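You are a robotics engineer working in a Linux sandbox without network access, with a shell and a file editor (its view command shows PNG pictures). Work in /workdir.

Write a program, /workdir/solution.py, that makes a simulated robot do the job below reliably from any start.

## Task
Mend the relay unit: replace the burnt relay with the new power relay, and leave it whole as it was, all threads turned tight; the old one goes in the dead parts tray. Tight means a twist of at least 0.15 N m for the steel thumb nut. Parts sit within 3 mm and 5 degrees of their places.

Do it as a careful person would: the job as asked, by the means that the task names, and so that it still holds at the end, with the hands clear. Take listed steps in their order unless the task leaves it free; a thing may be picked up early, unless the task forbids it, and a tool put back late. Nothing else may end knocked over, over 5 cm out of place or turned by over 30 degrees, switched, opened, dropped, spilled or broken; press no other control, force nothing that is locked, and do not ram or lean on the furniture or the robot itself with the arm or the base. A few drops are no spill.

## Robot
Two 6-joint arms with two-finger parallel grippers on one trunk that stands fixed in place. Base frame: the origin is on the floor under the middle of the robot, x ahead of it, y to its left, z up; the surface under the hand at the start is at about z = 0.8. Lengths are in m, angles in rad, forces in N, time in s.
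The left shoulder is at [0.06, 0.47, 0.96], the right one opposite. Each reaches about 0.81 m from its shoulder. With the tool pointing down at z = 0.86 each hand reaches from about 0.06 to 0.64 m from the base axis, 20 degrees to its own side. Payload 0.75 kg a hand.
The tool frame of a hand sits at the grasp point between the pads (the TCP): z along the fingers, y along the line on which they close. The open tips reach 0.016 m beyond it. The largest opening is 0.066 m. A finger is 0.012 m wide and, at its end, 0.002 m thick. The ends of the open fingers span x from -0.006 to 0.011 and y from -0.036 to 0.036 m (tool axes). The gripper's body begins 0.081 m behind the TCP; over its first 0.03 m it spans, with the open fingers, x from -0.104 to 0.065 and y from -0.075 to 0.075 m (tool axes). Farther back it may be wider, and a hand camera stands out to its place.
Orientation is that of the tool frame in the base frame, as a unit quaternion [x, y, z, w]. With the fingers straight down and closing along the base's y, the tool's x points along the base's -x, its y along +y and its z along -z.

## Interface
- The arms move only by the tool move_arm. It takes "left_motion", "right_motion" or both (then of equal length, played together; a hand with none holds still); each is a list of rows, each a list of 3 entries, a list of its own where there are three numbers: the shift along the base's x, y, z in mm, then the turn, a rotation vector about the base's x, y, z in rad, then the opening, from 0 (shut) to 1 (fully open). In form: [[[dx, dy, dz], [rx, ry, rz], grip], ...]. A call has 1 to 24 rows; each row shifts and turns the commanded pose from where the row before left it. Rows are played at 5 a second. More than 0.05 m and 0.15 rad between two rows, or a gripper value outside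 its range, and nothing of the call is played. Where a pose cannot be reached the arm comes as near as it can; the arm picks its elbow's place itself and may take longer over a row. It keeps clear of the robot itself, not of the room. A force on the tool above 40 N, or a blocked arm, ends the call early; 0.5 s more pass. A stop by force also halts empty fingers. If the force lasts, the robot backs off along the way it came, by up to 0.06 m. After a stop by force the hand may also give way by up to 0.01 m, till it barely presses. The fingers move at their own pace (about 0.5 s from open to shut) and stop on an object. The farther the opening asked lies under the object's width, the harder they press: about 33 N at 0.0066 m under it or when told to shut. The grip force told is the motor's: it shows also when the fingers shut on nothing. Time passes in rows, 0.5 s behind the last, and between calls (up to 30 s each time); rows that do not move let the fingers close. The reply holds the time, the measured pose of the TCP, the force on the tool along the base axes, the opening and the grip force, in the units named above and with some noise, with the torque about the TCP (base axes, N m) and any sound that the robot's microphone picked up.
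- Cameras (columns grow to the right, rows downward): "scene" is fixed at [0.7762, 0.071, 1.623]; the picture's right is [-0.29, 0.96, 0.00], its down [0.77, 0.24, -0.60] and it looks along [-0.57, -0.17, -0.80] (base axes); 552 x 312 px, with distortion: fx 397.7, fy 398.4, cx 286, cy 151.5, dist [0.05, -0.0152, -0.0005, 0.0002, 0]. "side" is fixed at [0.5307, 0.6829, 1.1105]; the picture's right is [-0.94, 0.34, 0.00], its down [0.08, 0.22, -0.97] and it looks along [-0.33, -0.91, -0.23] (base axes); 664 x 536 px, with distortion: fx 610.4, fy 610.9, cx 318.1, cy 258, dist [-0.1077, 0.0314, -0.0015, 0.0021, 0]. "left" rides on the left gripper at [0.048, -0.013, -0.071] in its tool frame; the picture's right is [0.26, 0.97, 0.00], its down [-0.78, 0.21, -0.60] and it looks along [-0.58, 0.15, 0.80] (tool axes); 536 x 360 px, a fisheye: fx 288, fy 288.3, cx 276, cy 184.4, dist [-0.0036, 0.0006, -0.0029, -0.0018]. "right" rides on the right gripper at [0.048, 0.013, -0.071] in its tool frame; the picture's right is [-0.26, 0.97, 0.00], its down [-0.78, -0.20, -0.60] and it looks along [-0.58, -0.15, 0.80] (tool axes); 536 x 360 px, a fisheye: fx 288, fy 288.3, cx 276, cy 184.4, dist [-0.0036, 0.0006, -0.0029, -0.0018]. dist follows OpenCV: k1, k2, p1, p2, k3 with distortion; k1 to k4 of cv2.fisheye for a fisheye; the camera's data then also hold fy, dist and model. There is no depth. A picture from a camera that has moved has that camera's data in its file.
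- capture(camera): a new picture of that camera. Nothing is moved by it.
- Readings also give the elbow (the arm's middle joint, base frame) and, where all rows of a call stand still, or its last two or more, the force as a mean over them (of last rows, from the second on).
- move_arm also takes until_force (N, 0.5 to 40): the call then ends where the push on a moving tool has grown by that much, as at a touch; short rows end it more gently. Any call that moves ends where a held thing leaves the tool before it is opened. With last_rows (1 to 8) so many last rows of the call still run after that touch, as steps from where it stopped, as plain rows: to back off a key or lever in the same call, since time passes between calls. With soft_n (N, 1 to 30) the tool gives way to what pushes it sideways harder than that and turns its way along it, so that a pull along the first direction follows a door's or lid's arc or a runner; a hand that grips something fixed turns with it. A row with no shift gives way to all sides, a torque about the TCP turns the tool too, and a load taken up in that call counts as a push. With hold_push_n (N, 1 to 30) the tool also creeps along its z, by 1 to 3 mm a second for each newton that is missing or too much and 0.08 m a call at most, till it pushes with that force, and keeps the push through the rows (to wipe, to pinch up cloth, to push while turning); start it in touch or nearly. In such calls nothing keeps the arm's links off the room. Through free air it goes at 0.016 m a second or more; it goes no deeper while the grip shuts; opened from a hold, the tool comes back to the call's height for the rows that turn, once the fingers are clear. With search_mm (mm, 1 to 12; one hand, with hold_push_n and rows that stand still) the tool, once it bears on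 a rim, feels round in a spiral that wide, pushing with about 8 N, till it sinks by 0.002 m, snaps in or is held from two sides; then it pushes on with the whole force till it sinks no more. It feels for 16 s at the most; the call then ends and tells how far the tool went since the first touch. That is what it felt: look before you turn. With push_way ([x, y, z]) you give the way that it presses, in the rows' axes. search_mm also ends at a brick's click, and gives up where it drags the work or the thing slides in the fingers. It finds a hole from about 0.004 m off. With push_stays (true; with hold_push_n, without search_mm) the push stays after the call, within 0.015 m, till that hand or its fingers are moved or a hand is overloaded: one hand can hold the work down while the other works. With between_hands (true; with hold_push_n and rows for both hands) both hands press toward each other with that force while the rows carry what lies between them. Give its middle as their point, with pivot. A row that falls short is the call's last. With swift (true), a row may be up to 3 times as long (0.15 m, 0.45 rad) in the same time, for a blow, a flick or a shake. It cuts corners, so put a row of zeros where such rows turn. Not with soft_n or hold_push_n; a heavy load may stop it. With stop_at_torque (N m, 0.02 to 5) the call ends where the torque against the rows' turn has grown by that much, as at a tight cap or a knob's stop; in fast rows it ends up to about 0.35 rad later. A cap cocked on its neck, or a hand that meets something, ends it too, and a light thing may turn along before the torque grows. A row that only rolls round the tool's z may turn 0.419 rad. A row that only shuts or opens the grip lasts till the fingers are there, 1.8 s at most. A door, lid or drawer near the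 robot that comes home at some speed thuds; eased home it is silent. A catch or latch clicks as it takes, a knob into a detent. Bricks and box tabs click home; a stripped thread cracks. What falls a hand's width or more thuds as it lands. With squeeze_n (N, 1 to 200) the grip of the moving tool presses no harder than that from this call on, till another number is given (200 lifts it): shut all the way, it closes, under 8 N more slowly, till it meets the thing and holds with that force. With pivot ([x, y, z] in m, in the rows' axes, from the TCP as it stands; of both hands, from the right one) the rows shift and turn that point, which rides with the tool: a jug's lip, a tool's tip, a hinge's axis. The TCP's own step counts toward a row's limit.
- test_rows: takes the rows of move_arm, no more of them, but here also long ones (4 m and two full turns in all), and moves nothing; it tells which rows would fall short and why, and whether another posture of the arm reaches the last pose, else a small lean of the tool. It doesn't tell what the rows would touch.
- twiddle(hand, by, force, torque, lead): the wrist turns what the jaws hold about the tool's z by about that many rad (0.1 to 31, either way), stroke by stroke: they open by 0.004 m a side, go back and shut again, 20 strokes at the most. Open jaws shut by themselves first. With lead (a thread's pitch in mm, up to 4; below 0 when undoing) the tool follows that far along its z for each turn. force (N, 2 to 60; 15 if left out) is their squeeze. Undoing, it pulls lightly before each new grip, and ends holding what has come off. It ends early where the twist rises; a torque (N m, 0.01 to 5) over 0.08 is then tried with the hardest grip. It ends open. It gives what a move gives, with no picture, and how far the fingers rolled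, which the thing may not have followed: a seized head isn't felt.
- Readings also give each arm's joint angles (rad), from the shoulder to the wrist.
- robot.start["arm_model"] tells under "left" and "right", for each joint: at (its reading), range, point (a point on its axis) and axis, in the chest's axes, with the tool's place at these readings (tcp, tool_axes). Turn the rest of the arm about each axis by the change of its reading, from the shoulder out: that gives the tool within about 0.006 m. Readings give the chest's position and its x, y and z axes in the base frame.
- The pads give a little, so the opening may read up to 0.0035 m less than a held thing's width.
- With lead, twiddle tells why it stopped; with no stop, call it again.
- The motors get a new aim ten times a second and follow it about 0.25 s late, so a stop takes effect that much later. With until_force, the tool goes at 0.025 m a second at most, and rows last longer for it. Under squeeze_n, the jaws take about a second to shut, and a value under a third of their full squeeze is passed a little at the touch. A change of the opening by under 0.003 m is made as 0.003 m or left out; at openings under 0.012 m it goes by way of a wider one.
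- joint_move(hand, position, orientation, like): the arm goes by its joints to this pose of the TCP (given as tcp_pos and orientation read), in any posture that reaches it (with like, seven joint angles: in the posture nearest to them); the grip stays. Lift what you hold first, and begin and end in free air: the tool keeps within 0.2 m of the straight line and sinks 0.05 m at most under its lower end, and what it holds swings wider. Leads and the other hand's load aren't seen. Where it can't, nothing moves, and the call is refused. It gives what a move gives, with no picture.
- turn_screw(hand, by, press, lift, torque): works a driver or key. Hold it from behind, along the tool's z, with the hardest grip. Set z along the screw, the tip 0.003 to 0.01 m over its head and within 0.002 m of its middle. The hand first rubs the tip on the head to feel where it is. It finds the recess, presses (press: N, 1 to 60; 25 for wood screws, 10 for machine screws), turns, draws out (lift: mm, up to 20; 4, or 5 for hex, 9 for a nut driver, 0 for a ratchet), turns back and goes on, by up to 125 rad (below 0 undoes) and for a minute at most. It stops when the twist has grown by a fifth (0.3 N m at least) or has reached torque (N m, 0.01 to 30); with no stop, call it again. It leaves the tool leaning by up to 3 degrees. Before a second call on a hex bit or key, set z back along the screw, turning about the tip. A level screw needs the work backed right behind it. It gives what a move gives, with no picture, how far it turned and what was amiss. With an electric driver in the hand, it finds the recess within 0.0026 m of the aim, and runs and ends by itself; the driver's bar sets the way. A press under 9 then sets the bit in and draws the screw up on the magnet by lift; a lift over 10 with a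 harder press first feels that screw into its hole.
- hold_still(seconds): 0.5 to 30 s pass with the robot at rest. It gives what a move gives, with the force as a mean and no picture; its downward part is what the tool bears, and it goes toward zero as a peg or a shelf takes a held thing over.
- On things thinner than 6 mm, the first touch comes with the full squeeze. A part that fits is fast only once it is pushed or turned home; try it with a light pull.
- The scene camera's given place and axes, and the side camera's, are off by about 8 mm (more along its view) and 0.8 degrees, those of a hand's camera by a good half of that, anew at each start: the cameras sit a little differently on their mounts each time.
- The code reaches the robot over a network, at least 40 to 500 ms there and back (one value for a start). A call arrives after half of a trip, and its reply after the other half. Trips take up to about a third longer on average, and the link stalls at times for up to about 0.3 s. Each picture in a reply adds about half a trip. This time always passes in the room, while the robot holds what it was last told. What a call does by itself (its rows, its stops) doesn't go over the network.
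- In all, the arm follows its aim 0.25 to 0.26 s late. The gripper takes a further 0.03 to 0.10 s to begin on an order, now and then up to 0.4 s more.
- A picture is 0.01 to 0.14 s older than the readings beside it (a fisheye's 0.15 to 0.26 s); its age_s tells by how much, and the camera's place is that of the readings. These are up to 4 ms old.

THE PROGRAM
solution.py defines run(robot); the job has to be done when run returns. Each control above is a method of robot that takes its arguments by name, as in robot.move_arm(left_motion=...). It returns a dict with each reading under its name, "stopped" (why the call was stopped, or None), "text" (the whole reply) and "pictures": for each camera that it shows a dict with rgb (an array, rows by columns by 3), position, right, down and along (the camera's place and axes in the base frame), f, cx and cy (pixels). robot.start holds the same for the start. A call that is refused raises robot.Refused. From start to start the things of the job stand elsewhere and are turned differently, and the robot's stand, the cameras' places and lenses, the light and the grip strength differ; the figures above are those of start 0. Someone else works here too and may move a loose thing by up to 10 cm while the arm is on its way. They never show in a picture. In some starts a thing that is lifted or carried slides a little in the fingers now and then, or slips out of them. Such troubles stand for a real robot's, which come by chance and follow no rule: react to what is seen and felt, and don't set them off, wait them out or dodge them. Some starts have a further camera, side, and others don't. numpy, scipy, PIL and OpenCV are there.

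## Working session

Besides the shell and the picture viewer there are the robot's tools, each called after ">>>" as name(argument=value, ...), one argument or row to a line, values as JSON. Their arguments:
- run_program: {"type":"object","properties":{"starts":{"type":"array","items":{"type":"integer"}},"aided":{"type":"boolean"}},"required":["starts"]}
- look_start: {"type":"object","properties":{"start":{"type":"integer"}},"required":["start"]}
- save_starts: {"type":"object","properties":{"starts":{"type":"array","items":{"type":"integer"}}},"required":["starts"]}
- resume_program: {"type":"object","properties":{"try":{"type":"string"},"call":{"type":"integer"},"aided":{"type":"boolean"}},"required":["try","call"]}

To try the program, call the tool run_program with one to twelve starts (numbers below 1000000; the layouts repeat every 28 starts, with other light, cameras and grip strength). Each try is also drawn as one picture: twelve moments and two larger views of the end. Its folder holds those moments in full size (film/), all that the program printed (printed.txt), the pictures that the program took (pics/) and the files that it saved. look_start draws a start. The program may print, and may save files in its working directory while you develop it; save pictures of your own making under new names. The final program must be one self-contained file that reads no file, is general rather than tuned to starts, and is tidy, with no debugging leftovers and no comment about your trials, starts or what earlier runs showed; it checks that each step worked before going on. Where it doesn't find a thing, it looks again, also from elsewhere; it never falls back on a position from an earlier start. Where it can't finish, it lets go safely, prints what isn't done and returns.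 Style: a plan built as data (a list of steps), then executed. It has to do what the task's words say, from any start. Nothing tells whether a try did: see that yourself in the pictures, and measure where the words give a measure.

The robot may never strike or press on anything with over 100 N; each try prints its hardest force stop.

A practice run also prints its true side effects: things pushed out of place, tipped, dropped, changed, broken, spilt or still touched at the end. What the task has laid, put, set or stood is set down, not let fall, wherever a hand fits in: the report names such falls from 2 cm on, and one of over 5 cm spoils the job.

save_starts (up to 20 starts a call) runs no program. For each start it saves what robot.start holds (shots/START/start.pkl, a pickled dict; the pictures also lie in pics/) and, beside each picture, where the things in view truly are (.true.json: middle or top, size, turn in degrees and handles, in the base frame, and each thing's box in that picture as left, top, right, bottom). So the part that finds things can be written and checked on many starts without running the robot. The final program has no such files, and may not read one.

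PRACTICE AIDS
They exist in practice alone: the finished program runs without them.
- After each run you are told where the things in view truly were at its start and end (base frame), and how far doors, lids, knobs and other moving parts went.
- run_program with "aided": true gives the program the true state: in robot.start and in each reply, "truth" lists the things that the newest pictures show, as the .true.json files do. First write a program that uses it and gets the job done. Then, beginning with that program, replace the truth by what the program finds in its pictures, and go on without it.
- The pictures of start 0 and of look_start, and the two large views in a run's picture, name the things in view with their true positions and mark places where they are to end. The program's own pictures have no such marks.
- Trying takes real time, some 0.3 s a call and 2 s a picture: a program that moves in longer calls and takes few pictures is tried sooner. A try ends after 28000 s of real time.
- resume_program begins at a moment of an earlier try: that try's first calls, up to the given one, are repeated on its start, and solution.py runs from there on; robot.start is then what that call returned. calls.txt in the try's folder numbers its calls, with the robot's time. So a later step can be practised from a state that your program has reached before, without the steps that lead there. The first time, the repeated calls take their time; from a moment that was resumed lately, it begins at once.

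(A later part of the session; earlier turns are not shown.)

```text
truly, at the start (base frame, m): relay unit middle [0.288, -0.027, 0.849], turned -91.0 degrees; unit cover middle [0.288, -0.027, 0.864], turned -91.0 degrees; power relay middle [0.415, -0.142, 0.818], turned 48.0 degrees; steel thumb nut middle [0.301, 0.043, 0.892], turned -91.0 degrees; steel thumb nut middle [0.299, -0.097, 0.892], turned -91.0 degrees; dead parts tray top [0.375, 0.235, 0.804], turned -46.0 degrees; dead parts tray middle [0.375, 0.235, 0.812], turned -46.0 degrees; relay holder middle [0.4, -0.194, 0.814], turned -96.0 degrees; edge connector adapter middle [0.55, 0.102, 0.804], turned -95.0 degrees; jumper board middle [0.567, 0.167, 0.811], turned -73.0 degrees; 20-pin memory chip marked 006 middle [0.554, 0.051, 0.805], turned -102.0 degrees; 20-pin memory chip marked 005 middle [0.564, 0.05, 0.805], turned -112.0 degrees; clear relay middle [0.598, 0.092, 0.812], turned -83.0 degrees; 16-pin memory chip middle [0.578, 0.046, 0.805], turned -98.0 degrees; printer port bracket middle [0.627, 0.178, 0.813], turned -82.0 degrees; slot cover middle [0.597, 0.022, 0.805], turned -59.0 degrees
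truly, at the end (base frame, m): relay unit middle [0.288, -0.027, 0.849], turned -90.0 degrees; unit cover middle [0.287, -0.027, 0.864], turned -91.0 degrees; power relay middle [0.415, -0.142, 0.818], turned 48.0 degrees; steel thumb nut middle [0.3, 0.043, 0.892], turned -108.0 degrees; steel thumb nut middle [0.299, -0.097, 0.892], turned -148.0 degrees; dead parts tray top [0.375, 0.235, 0.804], turned -46.0 degrees; chip tester power switch middle [0.567, 0.494, 0.845], slid to 0.0 (shut 0.0, open 0.012); chip tester test key middle [0.568, 0.562, 0.84], slid to -0.0 (shut 0.0, open 0.002); test socket lid middle [0.613, 0.556, 0.853], turned to -0.0 degrees (shut 0.0, open 105.0); aa battery middle [0.56, -0.483, 0.807], turned 0.0 degrees; chip tester middle [0.595, 0.52, 0.828], turned -90.0 degrees; solder reel middle [0.545, -0.685, 0.812], turned -82.0 degrees; aa battery middle [0.56, -0.455, 0.807], turned 0.0 degrees; aa battery middle [0.56, -0.427, 0.807], turned 0.0 degrees; chip tray middle [0.55, 0.71, 0.805], turned -90.0 degrees; cell tester load key middle [0.568, -0.359, 0.828], slid to -0.0 (shut 0.0, open 0.002)
truly, parts that move: chip tester test key slides from 0 (shut) to 2 (open) mm: -0 at the start, -0 to -0 on the way, -0 at the end; chip tester power switch slides from 0 (shut) to 12 (open) mm: 0 at the start, 0 to 0 on the way, 0 at the end; test socket lid turns from 0 (shut) to 105 (open) degrees: -0 at the start, -0 to -0 on the way, -0 at the end; cell contact slider slides from 0 (shut) to 7 (open) mm: 0 at the start, 0 to 0 on the way, 0 at the end; cell tester load key slides from 0 (shut) to 2 (open) mm: -0 at the start, -0 to -0 on the way, -0 at the end; sprung cell contact slides from 0 (shut) to 4 (open) mm: -0 at the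 start, -0 to -0 on the way, -0 at the end; board preheater power switch slides from 0 (shut) to 12 (open) mm: 0 at the start, 0 to 0 on the way, 0 at the end; soldering station power switch slides from 0 (shut) to 12 (open) mm: 0 at the start, 0 to 0 on the way, 0 at the end
Could not take off the left nut: the thumb nut slipped out of the left hand.
Could not take off the left nut: the left arm was stopped: stopped in row 5 (left hand): the held thing left the tool; the commanded pose is now the measured one.
Could not take off the right nut: the thumb nut slipped out of the right hand.
Could not take off the right nut: the thumb nut slipped out of the right hand.
Could not take off the right nut: the thumb nut is not to be seen.
Could not put the right nut on: the thumb nut slipped out of the right hand.
Could not tighten the right nut: the thumb nut does not show in its place.
Could not put the left nut on: the thumb nut slipped out of the left hand.
Done #1396 t2242

start 27: the program ran to its end; ended at 2811 s after 1559 calls; force stops 0; side effects: none; picture: runs/045_start27/film.png
truly, at the start (base frame, m): relay unit middle [0.405, 0.0, 0.849], turned -108.0 degrees; unit cover middle [0.405, 0.0, 0.864], turned -108.0 degrees; power relay middle [0.38, -0.169, 0.814], turned -89.0 degrees; steel thumb nut middle [0.439, 0.063, 0.892], turned -108.0 degrees; steel thumb nut middle [0.394, -0.07, 0.892], turned -108.0 degrees; dead parts tray top [0.406, 0.22, 0.804], turned -117.0 degrees; relay holder middle [0.398, -0.235, 0.814], turned -95.0 degrees; dead parts tray middle [0.406, 0.22, 0.812], turned -117.0 degrees; tin signal modulator middle [0.578, -0.093, 0.813], turned -98.0 degrees; red wire middle [0.581, -0.117, 0.803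]; 20-pin memory chip marked 006 middle [0.554, 0.001, 0.805], turned -102.0 degrees; orange wire middle [0.589, -0.116, 0.805]; blue wire middle [0.59, -0.131, 0.804]; jumper board middle [0.567, 0.117, 0.811], turned -73.0 degrees; 20-pin memory chip marked 005 middle [0.564, 0.0, 0.805], turned -112.0 degrees; black wire middle [0.601, -0.122, 0.807]
truly, at the end (base frame, m): relay unit middle [0.405, 0.0, 0.849], turned -109.0 degrees; unit cover middle [0.405, 0.001, 0.864], turned -109.0 degrees; power relay middle [0.38, -0.169, 0.814], turned -89.0 degrees; steel thumb nut middle [0.449, 0.399, 0.807], turned 44.0 degrees; steel thumb nut middle [0.422, -0.206, 0.817], turned -85.0 degrees; dead parts tray top [0.406, 0.22, 0.804], turned -117.0 degrees; chip tester test key middle [0.568, 0.512, 0.84], slid to -0.0 (shut 0.0, open 0.002); spare memory chip middle [0.524, 0.632, 0.806], turned -90.0 degrees; chip tester power switch middle [0.567, 0.444, 0.845], slid to 0.0 (shut 0.0, open 0.012); aa battery middle [0.56, -0.533, 0.807], turned 0.0 degrees; spare memory chip middle [0.55, 0.632, 0.806], turned -98.0 degrees; test socket lid middle [0.613, 0.506, 0.853], turned to -0.0 degrees (shut 0.0, open 105.0); chip tray middle [0.55, 0.66, 0.805], turned -90.0 degrees; chip tester middle [0.595, 0.47, 0.828], turned -90.0 degrees; cell tester load key middle [0.568, -0.409, 0.828], slid to -0.0 (shut 0.0, open 0.002); cell contact slider middle [0.55, -0.359, 0.839], slid to 0.0 (shut 0.0, open 0.007)
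truly, parts that move: cell tester load key slides from 0 (shut) to 2 (open) mm: -0 at the start, -0 to -0 on the way, -0 at the end; cell contact slider slides from 0 (shut) to 7 (open) mm: 0 at the start, 0 to 0 on the way, 0 at the end; chip tester test key slides from 0 (shut) to 2 (open) mm: -0 at the start, -0 to -0 on the way, -0 at the end; chip tester power switch slides from 0 (shut) to 12 (open) mm: 0 at the start, 0 to 0 on the way, 0 at the end; test socket lid turns from 0 (shut) to 105 (open) degrees: -0 at the start, -0 to -0 on the way, -0 at the end; sprung cell contact slides from 0 (shut) to 4 (open) mm: -0 at the start, -0 to -0 on the way, -0 at the end; board preheater power switch slides from 0 (shut) to 12 (open) mm: 0 at the start, 0 to 0 on the way, 0 at the end
Could not take off the left nut: the thumb nut slipped out of the left hand.
Could not take off the left nut: the thumb nut slipped out of the left hand.
Could not take off the left nut: the left arm was stopped: stopped in row 20 (left hand): the arm was blocked; the commanded pose is now the measured one.
Could not take off the left nut: the left arm was stopped: stopped in row 21 (left hand): the arm was blocked; the commanded pose is now the measured one.
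Could not take off the right nut: the thumb nut slipped out of the right hand.
Could not take off the right nut: the thumb nut is not to be seen.
Could not take off the right nut: the thumb nut is not to be seen.
Could not take off the right nut: the thumb nut is not to be seen.
Could not take off the right nut: the thumb nut is not to be seen.
Not done: take off the right nut

start 3: the program ran to its end; ended at 2729 s after 1756 calls; force stops 0; side effects: none; picture: runs/045_start3/film.png
truly, at the start (base frame, m): relay unit middle [0.342, -0.055, 0.849], turned -109.0 degrees; unit cover middle [0.342, -0.055, 0.864], turned -109.0 degrees; power relay middle [0.433, -0.269, 0.833], turned -98.0 degrees; steel thumb nut middle [0.376, 0.007, 0.892], turned -109.0 degrees; steel thumb nut middle [0.33, -0.125, 0.892], turned -109.0 degrees; dead parts tray top [0.408, 0.168, 0.804], turned -118.0 degrees; dead parts tray middle [0.408, 0.168, 0.812], turned -118.0 degrees; relay holder middle [0.431, -0.269, 0.814], turned -98.0 degrees; jumper board middle [0.567, 0.067, 0.811], turned -73.0 degrees; edge connector adapter middle [0.55, 0.002, 0.804], turned -95.0 degrees; tin signal modulator middle [0.578, -0.143, 0.813], turned -98.0 degrees; 20-pin memory chip marked 006 middle [0.554, -0.049, 0.805], turned -102.0 degrees; red wire middle [0.581, -0.167, 0.803]; 20-pin memory chip marked 005 middle [0.564, -0.05, 0.805], turned -112.0 degrees; orange wire middle [0.589, -0.166, 0.805]; blue wire middle [0.59, -0.181, 0.804]
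truly, at the end (base frame, m): relay unit middle [0.349, -0.059, 0.849], turned -116.0 degrees; unit cover middle [0.349, -0.059, 0.864], turned -116.0 degrees; power relay middle [0.433, -0.269, 0.833], turned -98.0 degrees; steel thumb nut middle [0.502, 0.073, 0.812], turned 13.0 degrees; steel thumb nut middle [0.329, -0.128, 0.892], turned 49.0 degrees; dead parts tray top [0.408, 0.168, 0.804], turned -118.0 degrees; cell contact slider middle [0.55, -0.409, 0.839], slid to 0.0 (shut 0.0, open 0.007); aa battery middle [0.56, -0.555, 0.807], turned 0.0 degrees; aa battery middle [0.56, -0.527, 0.807], turned 0.0 degrees; aa battery middle [0.56, -0.583, 0.807], turned 0.0 degrees; chip tray middle [0.55, 0.61, 0.805], turned -90.0 degrees; cell tester middle [0.58, -0.435, 0.821], turned -90.0 degrees; test socket lid middle [0.613, 0.456, 0.853], turned to -0.0 degrees (shut 0.0, open 105.0); chip tester middle [0.595, 0.42, 0.828], turned -90.0 degrees; relay holder middle [0.431, -0.269, 0.814], turned -98.0 degrees; solder reel middle [0.545, -0.785, 0.812], turned -82.0 degrees
truly, parts that move: cell contact slider slides from 0 (shut) to 7 (open) mm: 0 at the start, 0 to 0 on the way, 0 at the end; chip tester test key slides from 0 (shut) to 2 (open) mm: -0 at the start, -0 to -0 on the way, -0 at the end; chip tester power switch slides from 0 (shut) to 12 (open) mm: 0 at the start, 0 to 0 on the way, 0 at the end; test socket lid turns from 0 (shut) to 105 (open) degrees: -0 at the start, -0 to -0 on the way, -0 at the end; cell tester load key slides from 0 (shut) to 2 (open) mm: -0 at the start, -0 to -0 on the way, -0 at the end; sprung cell contact slides from 0 (shut) to 4 (open) mm: -0 at the start, -0 to -0 on the way, -0 at the end; board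 preheater power switch slides from 0 (shut) to 12 (open) mm: 0 at the start, 0 to 0 on the way, 0 at the end
Could not take off the left nut: the thumb nut slipped out of the left hand.
Could not take off the right nut: the thumb nut slipped out of the right hand.
Could not take off the right nut: the thumb nut slipped out of the right hand.
Could not take off the right nut: the thumb nut is not to be seen.
Could not take off the right nut: the right hand did not get to its place.
Could not put the right nut on: the thumb nut slipped out of the right hand.
Could not put the right nut on: the thumb nut slipped out of the right hand.
Could not put the left nut on: the thumb nut slipped out of the left hand.
Could not tighten the left nut: the left fingers missed the thumb nut.
Could not tighten the left nut: the left fingers missed the thumb nut.
Could not tighten the left nut: the left fingers missed the thumb nut.
Could not tighten the left nut: the thumb nut is not to be seen.
Could not tighten the left nut: the left fingers missed the thumb nut.
Not done: tighten the left nut

start 9: the program ran to its end; ended at 1214 s after 721 calls; force stops 0; side effects: none; picture: runs/045_start9/film.png
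truly, at the start (base frame, m): relay unit middle [0.338, -0.196, 0.849], turned -81.0 degrees; unit cover middle [0.338, -0.196, 0.864], turned -81.0 degrees; power relay middle [0.373, -0.364, 0.833], turned -106.0 degrees; steel thumb nut middle [0.339, -0.125, 0.892], turned -81.0 degrees; steel thumb nut middle [0.361, -0.263, 0.892], turned -81.0 degrees; dead parts tray top [0.388, 0.028, 0.804], turned 169.0 degrees; spare memory chip middle [0.524, 0.482, 0.806], turned -90.0 degrees; relay holder middle [0.371, -0.363, 0.814], turned -106.0 degrees; spare memory chip middle [0.55, 0.482, 0.806], turned -98.0 degrees; chip tray middle [0.55, 0.51, 0.805], turned -90.0 degrees; chip tester test key middle [0.568, 0.362, 0.84], slid to -0.0 (shut 0.0, open 0.002); spare memory chip middle [0.576, 0.482, 0.806], turned -82.0 degrees; chip tester power switch middle [0.567, 0.294, 0.845], slid to 0.0 (shut 0.0, open 0.012); test socket lid middle [0.613, 0.356, 0.853], turned to -0.0 degrees (shut 0.0, open 105.0); chip tester middle [0.595, 0.32, 0.828], turned -90.0 degrees; tin signal modulator middle [0.578, -0.243, 0.813], turned -98.0 degrees
truly, at the end (base frame, m): relay unit middle [0.339, -0.197, 0.849], turned -81.0 degrees; unit cover middle [0.339, -0.197, 0.864], turned -81.0 degrees; power relay middle [0.373, -0.364, 0.833], turned -106.0 degrees; steel thumb nut middle [0.475, -0.447, 0.807], turned -84.0 degrees; steel thumb nut middle [0.358, -0.324, 0.817], turned -45.0 degrees; dead parts tray top [0.388, 0.028, 0.804], turned 169.0 degrees; cell contact slider middle [0.55, -0.509, 0.839], slid to 0.0 (shut 0.0, open 0.007); spare memory chip middle [0.524, 0.482, 0.806], turned -90.0 degrees; relay holder middle [0.371, -0.363,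 0.814], turned -106.0 degrees; cell tester load key middle [0.568, -0.559, 0.828], slid to -0.0 (shut 0.0, open 0.002); chip tray middle [0.55, 0.51, 0.805], turned -90.0 degrees; spare memory chip middle [0.55, 0.482, 0.806], turned -98.0 degrees; aa battery middle [0.56, -0.627, 0.807], turned 0.0 degrees; cell tester middle [0.58, -0.535, 0.821], turned -90.0 degrees; aa battery middle [0.56, -0.655, 0.807], turned 0.0 degrees; spare memory chip middle [0.576, 0.482, 0.806], turned -82.0 degrees
truly, parts that move: chip tester test key slides from 0 (shut) to 2 (open) mm: -0 at the start, -0 to -0 on the way, -0 at the end; chip tester power switch slides from 0 (shut) to 12 (open) mm: 0 at the start, 0 to 0 on the way, 0 at the end; test socket lid turns from 0 (shut) to 105 (open) degrees: -0 at the start, -0 to -0 on the way, -0 at the end; cell contact slider slides from 0 (shut) to 7 (open) mm: 0 at the start, 0 to 0 on the way, 0 at the end; cell tester load key slides from 0 (shut) to 2 (open) mm: -0 at the start, -0 to -0 on the way, -0 at the end; sprung cell contact slides from 0 (shut) to 4 (open) mm: -0 at the start, -0 to -0 on the way, -0 at the end; board preheater power switch slides from 0 (shut) to 12 (open) mm: 0 at the start, 0 to 0 on the way, 0 at the end
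Could not take off the left nut: the thumb nut slipped out of the right hand.
Could not take off the right nut: the thumb nut slipped out of the right hand.
Could not take off the right nut: the right hand did not get to its place.
Could not take off the right nut: the right fingers missed the thumb nut.
Could not take off the right nut: something is in the way of the right fingers.
Could not take off the right nut: the thumb nut is not to be seen.
Not done: take off the right nut

start 14: the program ran to its end; ended at 1428 s after 1018 calls; force stops 0; side effects: none; picture: runs/045_start14/film.png
truly, at the start (base frame, m): relay unit middle [0.394, -0.08, 0.849], turned -69.0 degrees; unit cover middle [0.394, -0.08, 0.864], turned -69.0 degrees; power relay middle [0.371, -0.285, 0.833], turned -95.0 degrees; steel thumb nut middle [0.38, -0.01, 0.892], turned -69.0 degrees; steel thumb nut middle [0.43, -0.141, 0.892], turned -69.0 degrees; dead parts tray top [0.376, 0.145, 0.804], turned -127.0 degrees; relay holder middle [0.369, -0.285, 0.814], turned -95.0 degrees; dead parts tray middle [0.376, 0.145, 0.812], turned -127.0 degrees; jumper board middle [0.567, 0.067, 0.811], turned -73.0 degrees; edge connector adapter middle [0.55, 0.002, 0.804], turned -95.0 degrees; tin signal modulator middle [0.578, -0.143, 0.813], turned -98.0 degrees; 20-pin memory chip marked 006 middle [0.554, -0.049, 0.805], turned -102.0 degrees; red wire middle [0.581, -0.167, 0.803]; blue wire middle [0.59, -0.181, 0.804]; orange wire middle [0.589, -0.166, 0.805]; 20-pin memory chip marked 005 middle [0.564, -0.05, 0.805], turned -112.0 degrees
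truly, at the end (base frame, m): relay unit middle [0.39, -0.08, 0.849], turned -68.0 degrees; unit cover middle [0.39, -0.08, 0.864], turned -68.0 degrees; power relay middle [0.371, -0.285, 0.833], turned -95.0 degrees; steel thumb nut middle [0.375, -0.011, 0.892], turned -58.0 degrees; steel thumb nut middle [0.428, -0.141, 0.892], turned -33.0 degrees; dead parts tray top [0.376, 0.145, 0.804], turned -127.0 degrees; spare memory chip middle [0.524, 0.582, 0.806], turned -90.0 degrees; chip tester test key middle [0.568, 0.462, 0.84], slid to -0.0 (shut 0.0, open 0.002); spare memory chip middle [0.55, 0.582, 0.806], turned -98.0 degrees; chip tray middle [0.55, 0.61, 0.805], turned -90.0 degrees; cell contact slider middle [0.55, -0.409, 0.839], slid to 0.0 (shut 0.0, open 0.007); aa battery middle [0.56, -0.555, 0.807], turned 0.0 degrees; aa battery middle [0.56, -0.527, 0.807], turned 0.0 degrees; cell tester load key middle [0.568, -0.459, 0.828], slid to -0.0 (shut 0.0, open 0.002); aa battery middle [0.56, -0.583, 0.807], turned 0.0 degrees; spare memory chip middle [0.576, 0.582, 0.806], turned -82.0 degrees
truly, parts that move: cell contact slider slides from 0 (shut) to 7 (open) mm: 0 at the start, 0 to 0 on the way, 0 at the end; chip tester test key slides from 0 (shut) to 2 (open) mm: -0 at the start, -0 to -0 on the way, -0 at the end; cell tester load key slides from 0 (shut) to 2 (open) mm: -0 at the start, -0 to -0 on the way, -0 at the end; chip tester power switch slides from 0 (shut) to 12 (open) mm: 0 at the start, 0 to 0 on the way, 0 at the end; test socket lid turns from 0 (shut) to 105 (open) degrees: -0 at the start, -0 to -0 on the way, -0 at the end; sprung cell contact slides from 0 (shut) to 4 (open) mm: -0 at the start, -0 to -0 on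 the way, -0 at the end
Could not take off the left nut: the thumb nut slipped out of the right hand.
Could not take off the right nut: the thumb nut slipped out of the right hand.
Could not put the right nut on: the thumb nut slipped out of the right hand.
Could not put the left nut on: the thumb nut slipped out of the right hand.
Done #1018 t1428

start 16: the program ran to its end; ended at 1645 s after 1054 calls; force stops 0; side effects: none; picture: runs/045_start16/film.png
truly, at the start (base frame, m): relay unit middle [0.323, -0.084, 0.849], turned -117.0 degrees; unit cover middle [0.323, -0.084, 0.864], turned -117.0 degrees; power relay middle [0.39, -0.262, 0.833], turned -99.0 degrees; steel thumb nut middle [0.366, -0.028, 0.892], turned -117.0 degrees; steel thumb nut middle [0.302, -0.152, 0.892], turned -117.0 degrees; dead parts tray top [0.4, 0.149, 0.804], turned -166.0 degrees; dead parts tray middle [0.4, 0.149, 0.812], turned -166.0 degrees; relay holder middle [0.388, -0.262, 0.814], turned -99.0 degrees; edge connector adapter middle [0.55, 0.001, 0.804], turned -95.0 degrees; jumper board middle [0.567, 0.067, 0.811], turned -73.0 degrees; 20-pin memory chip marked 006 middle [0.554, -0.05, 0.805], turned -102.0 degrees; 20-pin memory chip marked 005 middle [0.564, -0.051, 0.805], turned -112.0 degrees; 16-pin memory chip middle [0.578, -0.054, 0.805], turned -98.0 degrees; clear relay middle [0.598, -0.008, 0.812], turned -83.0 degrees; slot cover middle [0.597, -0.078, 0.805], turned -59.0 degrees; tin signal modulator middle [0.578, -0.143, 0.813], turned -98.0 degrees
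truly, at the end (base frame, m): relay unit middle [0.324, -0.086, 0.849], turned -118.0 degrees; unit cover middle [0.324, -0.086, 0.864], turned -118.0 degrees; power relay middle [0.39, -0.262, 0.833], turned -99.0 degrees; steel thumb nut middle [0.367, -0.029, 0.892], turned 10.0 degrees; steel thumb nut middle [0.302, -0.153, 0.892], turned -42.0 degrees; dead parts tray top [0.4, 0.149, 0.804], turned -166.0 degrees; spare memory chip middle [0.524, 0.582, 0.806], turned -90.0 degrees; chip tester test key middle [0.568, 0.462, 0.84], slid to -0.0 (shut 0.0, open 0.002); spare memory chip middle [0.55, 0.582, 0.806], turned -98.0 degrees; chip tray middle [0.55, 0.61, 0.805], turned -90.0 degrees; cell contact slider middle [0.55, -0.409, 0.839], slid to 0.0 (shut 0.0, open 0.007); aa battery middle [0.56, -0.555, 0.807], turned 0.0 degrees; aa battery middle [0.56, -0.527, 0.807], turned 0.0 degrees; aa battery middle [0.56, -0.583, 0.807], turned 0.0 degrees; cell tester load key middle [0.568, -0.459, 0.828], slid to -0.0 (shut 0.0, open 0.002); spare memory chip middle [0.576, 0.582, 0.806], turned -82.0 degrees
truly, parts that move: cell contact slider slides from 0 (shut) to 7 (open) mm: 0 at the start, 0 to 0 on the way, 0 at the end; cell tester load key slides from 0 (shut) to 2 (open) mm: -0 at the start, -0 to -0 on the way, -0 at the end; chip tester power switch slides from 0 (shut) to 12 (open) mm: 0 at the start, 0 to 0 on the way, 0 at the end; chip tester test key slides from 0 (shut) to 2 (open) mm: -0 at the start, -0 to -0 on the way, -0 at the end; test socket lid turns from 0 (shut) to 105 (open) degrees: -0 at the start, -0 to -0 on the way, -0 at the end; sprung cell contact slides from 0 (shut) to 4 (open) mm: -0 at the start, -0 to -0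 on the way, -0 at the end
Could not take off the left nut: the thumb nut slipped out of the right hand.
Could not take off the right nut: the thumb nut slipped out of the right hand.
Could not put the right nut on: the thumb nut slipped out of the right hand.
Could not put the left nut on: the thumb nut slipped out of the right hand.
Done #1054 t1645

start 18: the program ran to its end; ended at 1288 s after 907 calls; force stops 0; side effects: none; picture: runs/045_start18/film.png
truly, at the start (base frame, m): relay unit middle [0.35, -0.126, 0.849], turned -67.0 degrees; unit cover middle [0.35, -0.126, 0.864], turned -67.0 degrees; power relay middle [0.393, -0.386, 0.816], turned -143.0 degrees; steel thumb nut middle [0.334, -0.057, 0.892], turned -67.0 degrees; steel thumb nut middle [0.388, -0.186, 0.892], turned -67.0 degrees; dead parts tray top [0.393, 0.063, 0.804], turned -93.0 degrees; relay holder middle [0.373, -0.332, 0.814], turned -55.0 degrees; dead parts tray middle [0.393, 0.063, 0.812], turned -93.0 degrees; tin signal modulator middle [0.578, -0.243, 0.813], turned -98.0 degrees; cell contact slider middle [0.55, -0.509, 0.839], slid to 0.0 (shut 0.0, open 0.007); red wire middle [0.581, -0.267, 0.803]; blue wire middle [0.59, -0.281, 0.804]; orange wire middle [0.589, -0.266, 0.805]; black wire middle [0.602, -0.284, 0.808]; black wire middle [0.6, -0.272, 0.807]; jumper board middle [0.567, -0.033, 0.811], turned -73.0 degrees
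truly, at the end (base frame, m): relay unit middle [0.349, -0.127, 0.849], turned -68.0 degrees; unit cover middle [0.349, -0.127, 0.864], turned -68.0 degrees; power relay middle [0.393, -0.386, 0.816], turned -143.0 degrees; steel thumb nut middle [0.333, -0.057, 0.892], turned -53.0 degrees; steel thumb nut middle [0.387, -0.187, 0.892], turned 152.0 degrees; dead parts tray top [0.393, 0.063, 0.804], turned -93.0 degrees; spare memory chip middle [0.524, 0.482, 0.806], turned -90.0 degrees; relay holder middle [0.373, -0.332, 0.814], turned -55.0 degrees; chip tray middle [0.55, 0.51, 0.805], turned -90.0 degrees; spare memory chip middle [0.55, 0.482, 0.806], turned -98.0 degrees; cell tester middle [0.58, -0.535, 0.821], turned -90.0 degrees; aa battery middle [0.56, -0.627, 0.807], turned 0.0 degrees; aa battery middle [0.56, -0.655, 0.807], turned 0.0 degrees; spare memory chip middle [0.576, 0.482, 0.806], turned -82.0 degrees; aa battery middle [0.56, -0.683, 0.807], turned 0.0 degrees; chip tester test key middle [0.568, 0.362, 0.84], slid to -0.0 (shut 0.0, open 0.002)
truly, parts that move: cell contact slider slides from 0 (shut) to 7 (open) mm: 0 at the start, 0 to 0 on the way, 0 at the end; chip tester test key slides from 0 (shut) to 2 (open) mm: -0 at the start, -0 to -0 on the way, -0 at the end; test socket lid turns from 0 (shut) to 105 (open) degrees: -0 at the start, -0 to -0 on the way, -0 at the end; chip tester power switch slides from 0 (shut) to 12 (open) mm: 0 at the start, 0 to 0 on the way, 0 at the end; cell tester load key slides from 0 (shut) to 2 (open) mm: -0 at the start, -0 to -0 on the way, -0 at the end; sprung cell contact slides from 0 (shut) to 4 (open) mm: -0 at the start, -0 to -0 on the way, -0 at the end
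Could not take off the left nut: the thumb nut slipped out of the right hand.
Could not take off the right nut: the thumb nut slipped out of the right hand.
Could not take off the right nut: the right arm was stopped: stopped in row 7 (right hand): the held thing left the tool; the commanded pose is now the measured one.
Could not put the right nut on: the thumb nut slipped out of the right hand.
Could not put the left nut on: the thumb nut slipped out of the right hand.
Done #907 t1288

start 19: the program ran to its end; ended at 1618 s after 1034 calls; force stops 0; side effects: none; picture: runs/045_start19/film.png
truly, at the start (base frame, m): relay unit middle [0.456, -0.109, 0.849], turned -123.0 degrees; unit cover middle [0.456, -0.109, 0.864], turned -123.0 degrees; power relay middle [0.478, -0.334, 0.82], turned -108.0 degrees; steel thumb nut middle [0.504, -0.057, 0.892], turned -123.0 degrees; steel thumb nut middle [0.427, -0.174, 0.892], turned -123.0 degrees; dead parts tray top [0.499, 0.154, 0.804], turned -96.0 degrees; dead parts tray middle [0.499, 0.154, 0.812], turned -96.0 degrees; relay holder middle [0.53, -0.337, 0.814], turned -115.0 degrees; tin signal modulator middle [0.678, -0.193, 0.813], turned -98.0 degrees; 20-pin memory chip marked 006 middle [0.654, -0.1, 0.805], turned -102.0 degrees; red wire middle [0.681, -0.217, 0.803]; 20-pin memory chip marked 005 middle [0.664, -0.101, 0.805], turned -112.0 degrees; jumper board middle [0.667, 0.017, 0.811], turned -73.0 degrees; orange wire middle [0.689, -0.216, 0.805]; blue wire middle [0.69, -0.231, 0.804]; edge connector adapter middle [0.65, -0.049, 0.804], turned -95.0 degrees
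truly, at the end (base frame, m): relay unit middle [0.456, -0.109, 0.849], turned -124.0 degrees; unit cover middle [0.456, -0.109, 0.864], turned -124.0 degrees; power relay middle [0.478, -0.334, 0.82], turned -108.0 degrees; steel thumb nut middle [0.505, -0.057, 0.892], turned 42.0 degrees; steel thumb nut middle [0.427, -0.174, 0.892], turned -150.0 degrees; dead parts tray top [0.499, 0.154, 0.804], turned -96.0 degrees; relay holder middle [0.53, -0.337, 0.814], turned -115.0 degrees; cell contact slider middle [0.65, -0.459, 0.839], slid to 0.0 (shut 0.0, open 0.007); spare memory chip middle [0.624, 0.532, 0.806], turned -90.0 degrees; cell tester load key middle [0.668, -0.509, 0.828], slid to -0.0 (shut 0.0, open 0.002); aa battery middle [0.66, -0.577, 0.807], turned 0.0 degrees; spare memory chip middle [0.65, 0.532, 0.806], turned -98.0 degrees; chip tray middle [0.65, 0.56, 0.805], turned -90.0 degrees; aa battery middle [0.66, -0.605, 0.807], turned 0.0 degrees; aa battery middle [0.66, -0.633, 0.807], turned 0.0 degrees; cell tester middle [0.68, -0.485, 0.821], turned -90.0 degrees
truly, parts that move: cell contact slider slides from 0 (shut) to 7 (open) mm: 0 at the start, 0 to 0 on the way, 0 at the end; cell tester load key slides from 0 (shut) to 2 (open) mm: -0 at the start, -0 to -0 on the way, -0 at the end; chip tester test key slides from 0 (shut) to 2 (open) mm: -0 at the start, -0 to -0 on the way, -0 at the end; chip tester power switch slides from 0 (shut) to 12 (open) mm: 0 at the start, 0 to 0 on the way, 0 at the end; sprung cell contact slides from 0 (shut) to 4 (open) mm: -0 at the start, -0 to -0 on the way, -0 at the end
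Could not take off the left nut: the thumb nut slipped out of the right hand.
Could not take off the right nut: the thumb nut slipped out of the right hand.
Could not put the right nut on: the thumb nut slipped out of the right hand.
Could not put the left nut on: the thumb nut slipped out of the right hand.
Could not tighten the left nut: the right arm was stopped: stopped in row 4 (right hand): the arm was blocked (hand on something outside); the commanded pose is now the measured one.
Done #1034 t1618

start 23: the program ran to its end; ended at 1212 s after 739 calls; force stops 0; side effects: none; picture: runs/045_start23/film.png
truly, at the start (base frame, m): relay unit middle [0.319, -0.086, 0.849], turned -80.0 degrees; unit cover middle [0.319, -0.086, 0.864], turned -80.0 degrees; power relay middle [0.383, -0.287, 0.816], turned 83.0 degrees; steel thumb nut middle [0.319, -0.015, 0.892], turned -80.0 degrees; steel thumb nut middle [0.343, -0.152, 0.892], turned -80.0 degrees; dead parts tray top [0.355, 0.205, 0.804], turned -82.0 degrees; relay holder middle [0.441, -0.26, 0.814], turned -90.0 degrees; dead parts tray middle [0.355, 0.205, 0.812], turned -82.0 degrees; edge connector adapter middle [0.55, 0.002, 0.804], turned -95.0 degrees; jumper board middle [0.567, 0.067, 0.811], turned -73.0 degrees; tin signal modulator middle [0.578, -0.143, 0.813], turned -98.0 degrees; 20-pin memory chip marked 006 middle [0.554, -0.049, 0.805], turned -102.0 degrees; red wire middle [0.581, -0.167, 0.803]; 20-pin memory chip marked 005 middle [0.564, -0.05, 0.805], turned -112.0 degrees; orange wire middle [0.589, -0.166, 0.805]; blue wire middle [0.59, -0.181, 0.804]
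truly, at the end (base frame, m): 
truly, parts that move: cell contact slider slides from 0 (shut) to 7 (open) mm: 0 at the start, 0 to 0 on the way, 0 at the end; cell tester load key slides from 0 (shut) to 2 (open) mm: -0 at the start, -0 to -0 on the way, -0 at the end; sprung cell contact slides from 0 (shut) to 4 (open) mm: -0 at the start, -0 to -0 on the way, -0 at the end; chip tester test key slides from 0 (shut) to 2 (open) mm: -0 at the start, -0 to -0 on the way, -0 at the end; chip tester power switch slides from 0 (shut) to 12 (open) mm: 0 at the start, 0 to 0 on the way, 0 at the end; test socket lid turns from 0 (shut) to 105 (open) degrees: -0 at the start, -0 to -0 on the way, -0 at the end
Could not take off the left nut: the thumb nut slipped out of the right hand.
Could not take off the left nut: the thumb nut is not to be seen.
Could not take off the right nut: the thumb nut slipped out of the right hand.
Could not take off the right nut: the right fingers missed the thumb nut.
Could not take off the right nut: something is in the way of the right fingers.
Could not take off the right nut: the right fingers missed the thumb nut.
Could not take off the right nut: something is in the way of the right fingers.
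Not done: take off the right nut
```

```bash
cd /workdir; show(){ sed -n "/$2/,\$p" runs/045_start$1/log.txt | grep -v "stroke\|see .*relay unit OK\|axis" | cut -c1-210 | head -$3; }; echo == 22; show 22 INJECTED 30; echo == 13; show 13 "STEP 5" 50
```

```text
== 22
INJECTED DROP thumb nut [477.8 112.0 928.6] #176 t303
PRINT #179 t308 Could not take off the left nut: the thumb nut slipped out of the left hand. w 0.0222
   sight p041 thumb nut 0.49/177 contrast 0.36 [399.7 -67.3 898.0] tilt 86 head 101 T[475 -133 892 y-76.0 t0] #201 t349
   sight p044 thumb nut 0.56/150 contrast 0.02 [503.3 97.3 813.3] tilt 10 head -3 T[503 96 816 y172.0 t90] #211 t370
   sight p050 thumb nut 0.40/143 contrast 0.35 [397.8 -67.5 897.4] tilt 89 head 82 T[475 -133 892 y-76.0 t0] #231 t411
PRINT #241 t430 Could not take off the left nut: the thumb nut is not to be seen. w 0.0222
   sight p060 thumb nut 0.47/169 contrast 0.36 [399.6 -77.2 897.4] tilt 86 head 123 T[475 -133 892 y-76.0 t0] #263 t475
   sight p063 thumb nut 0.40/164 contrast 0.42 [622.9 217.3 810.6] tilt 91 head 89 T[503 96 816 y172.0 t90] #273 t495
   sight p066 thumb nut 0.53/145 contrast 0.30 [507.9 87.8 816.8] tilt 47 head -143 T[503 96 816 y172.0 t90] #283 t516
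PRINT #303 t558 Could not take off the left nut: the thumb nut is not to be seen. w 0.0222
   sight p079 thumb nut 0.48/184 contrast 0.33 [398.8 -78.8 896.7] tilt 90 head 104 T[475 -133 892 y-76.0 t0] #325 t602
   sight p082 thumb nut 0.62/254 contrast 0.31 [420.8 114.7 813.1] tilt 93 head -79 T[503 96 816 y172.0 t90] #334 t621
   sight p088 thumb nut 0.40/143 contrast -0.23 [382.1 -83.5 894.7] tilt 95 head 101 T[475 -133 892 y-76.0 t0] #354 t663
PRINT #364 t683 Could not take off the left nut: the thumb nut is not to be seen. w 0.0222
   sight p098 thumb nut 0.44/159 contrast 0.23 [402.2 -71.9 897.2] tilt 87 head 83 T[475 -133 892 y-76.0 t0] #386 t728
   sight p101 thumb nut 0.52/142 contrast 0.29 [506.8 87.9 816.8] tilt 43 head -178 T[503 96 816 y172.0 t90] #396 t748
   sight p107 thumb nut 0.36/147 contrast 0.26 [397.7 -81.7 892.2] tilt 177 head 3 T[475 -133 892 y-76.0 t0] #416 t790
PRINT #426 t809 Could not take off the left nut: the thumb nut is not to be seen. w 0.0222
PRINT #427 t813 Not done: take off the left nut w 0.0222
== 13
STEP 5 put the right nut on #556 t942
   see p088 thumb nut OK 0.91/80 d [0.4 -0.4 -0.7 -0.3 -0.8 0.0] at [321.3 -420.0 796.7] 10.9 T[323 -412 807 y180.0 t0]
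   see p089 thumb nut OK 0.97/85 d [-0.1 0.3 0.1 -0.4 2.4 -0.0] at [321.2 -419.7 796.9] 10.8 T[323 -412 807 y180.0 t0]
   creep r [0.6 0.1 -25.1] True went [0.1 -0.3 -26.3] F [0.6 1.6 3.5] #574 t964
  grasp right thumb nut w 0.022 f 33.8 hold [-0.7 0.4 18.7] moved [-0.2 -0.2 -0.1] #575 t966
   creep r [0.0 0.0 20.0] True went [0.1 -0.6 21.0] F [-0.3 -0.4 -4.9] #578 t970
   look p090 thumb nut dhold [0.0 0.0 0.0 0.0 0.0 0.0] hold [-0.7 0.4 18.7] fit 0.69/40 T[323 -414 828 y179.0 t2]
   !! #583 t977 ['heard: thud']
INJECTED DROP thumb nut [356.0 -288.5 924.1] #583 t977
PRINT #586 t982 Could not put the right nut on: the thumb nut slipped out of the right hand. w 0.022
   sight p097 thumb nut 0.49/173 contrast -0.10 [412.1 -310.8 813.4] tilt 87 head 59 T[349 -306 817 y-167.0 t0] #608 t1025
   sight p100 thumb nut 0.61/162 contrast 0.35 [367.6 -291.2 807.3] tilt 14 head -0 T[349 -306 817 y-167.0 t0] #618 t1047
   sight p103 thumb nut 0.47/123 contrast 0.39 [345.9 -310.3 807.8] tilt 4 head -1 T[349 -306 817 y-167.0 t0] #628 t1068
   sight p106 thumb nut 0.45/136 contrast 0.08 [311.4 -120.1 895.4] tilt 53 head 88 T[349 -306 817 y-167.0 t0] #637 t1088
   sight p109 thumb nut 0.40/145 contrast 0.16 [361.3 -98.8 896.5] tilt 88 head 87 T[349 -306 817 y-167.0 t0] #647 t1110
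   sight p112 thumb nut 0.90/111 contrast 0.78 [310.6 -104.8 813.5] tilt 101 head -84 T[349 -306 817 y-167.0 t0] #657 t1130
  place thumb nut right [345.0 -585.0]
  best grip z [ 0.56  0.06 -0.83] y [ 0.1  -0.99 -0.01] crowd 11 roll -1.3
   creep r [22.8 2.0 -33.9] False went [13.1 8.3 -22.4] F [-5.3  3.5 11.8] #667 t1147
PRINT #669 t1150 Could not put the right nut on: something is in the way of the right fingers. w 0.022
   sight p119 thumb nut 0.44/168 contrast 0.01 [313.6 -120.5 896.6] tilt 93 head -85 T[349 -306 817 y-167.0 t0] #692 t1198
   sight p122 thumb nut 0.41/148 contrast 0.18 [361.4 -97.8 896.6] tilt 90 head 95 T[349 -306 817 y-167.0 t0] #702 t1220
   sight p125 thumb nut 0.35/132 contrast 0.03 [215.5 -141.6 811.3] tilt 96 head -93 T[349 -306 817 y-167.0 t0] #712 t1240
   sight p128 thumb nut 0.36/99 contrast 0.04 [418.9 -312.6 809.7] tilt 42 head -90 T[349 -306 817 y-167.0 t0] #722 t1263
   sight p131 thumb nut 0.58/207 contrast 0.39 [361.8 -283.2 812.9] tilt 89 head 62 T[349 -306 817 y-167.0 t0] #732 t1284
   sight p137 thumb nut 0.45/161 contrast 0.18 [362.0 -97.8 897.4] tilt 88 head 102 T[349 -306 817 y-167.0 t0] #752 t1327
   sight p140 thumb nut 0.73/90 contrast 0.74 [305.6 -47.1 810.9] tilt 102 head -85 T[349 -306 817 y-167.0 t0] #761 t1346
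  place thumb nut right [345.0 -585.0]
  best grip z [ 0.56 -0.3  -0.77] y [ 0.02  0.94 -0.35] crowd 7 roll 1.5
   creep r [21.8 -12.1 -30.3] False went [15.1 -8.0 -26.7] F [-5.4  7.4 11.2] #772 t1368
PRINT #774 t1371 Could not put the right nut on: something is in the way of the right fingers. w 0.022
   sight p147 thumb nut 0.47/170 contrast 0.42 [322.3 -106.3 898.2] tilt 93 head -84 T[349 -306 817 y-167.0 t0] #797 t1417
   sight p150 thumb nut 0.40/144 contrast 0.18 [361.4 -99.5 897.5] tilt 90 head 98 T[349 -306 817 y-167.0 t0] #807 t1438
   sight p153 thumb nut 0.58/153 contrast 0.34 [367.6 -291.2 806.6] tilt 10 head 3 T[349 -306 817 y-167.0 t0] #817 t1460
   sight p156 thumb nut 0.60/216 contrast 0.48 [365.7 -279.1 809.8] tilt 91 head 61 T[349 -306 817 y-167.0 t0] #827 t1482
   sight p159 thumb nut 0.48/138 contrast 0.48 [351.2 -319.5 813.7] tilt 35 head -138 T[349 -306 817 y-167.0 t0] #837 t1503
   sight p165 thumb nut 0.45/134 contrast 0.17 [313.4 -112.5 894.8] tilt 48 head 91 T[349 -306 817 y-167.0 t0] #856 t1544
   sight p174 thumb nut 0.45/161 contrast -0.22 [303.9 -114.5 897.0] tilt 87 head 99 T[349 -306 817 y-167.0 t0] #886 t1608
   sight p177 thumb nut 0.84/104 contrast 0.80 [311.9 -113.6 816.2] tilt 96 head -84 T[349 -306 817 y-167.0 t0] #896 t1630
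  place thumb nut right [345.0 -585.0]
  best grip z [ 0.56  0.06 -0.83] y [ 0.1 -1.  -0. ] crowd 9 roll -1.3
   creep r [22.9 2.4 -32.9] False went [14.0 10.6 -27.0] F [-13.4  -7.   14.4] #911 t1653
PRINT #913 t1656 Could not put the right nut on: something is in the way of the right fingers. w 0.022
   sight p184 thumb nut 0.46/165 contrast -0.19 [306.7 -111.8 897.1] tilt 87 head 100 T[349 -306 817 y-167.0 t0] #936 t1704
   sight p187 thumb nut 0.99/123 contrast 0.79 [311.6 -104.7 809.8] tilt 101 head -84 T[349 -306 817 y-167.0 t0] #946 t1726
  place thumb nut right [345.0 -585.0]
  best grip z [ 0.56  0.06 -0.83] y [ 0.1  -0.99 -0.01] crowd 10 roll -1.3
   go off r 0.0008 [0.2 0.4 -0.6 26.5 -11.6 -8.5] #956 t1742
   creep r [22.6 2.9 -33.6] False went [13.0 10.0 -21.3] F [-8.  -5.5 12.2] #961 t1749
PRINT #963 t1752 Could not put the right nut on: something is in the way of the right fingers. w 0.022
```

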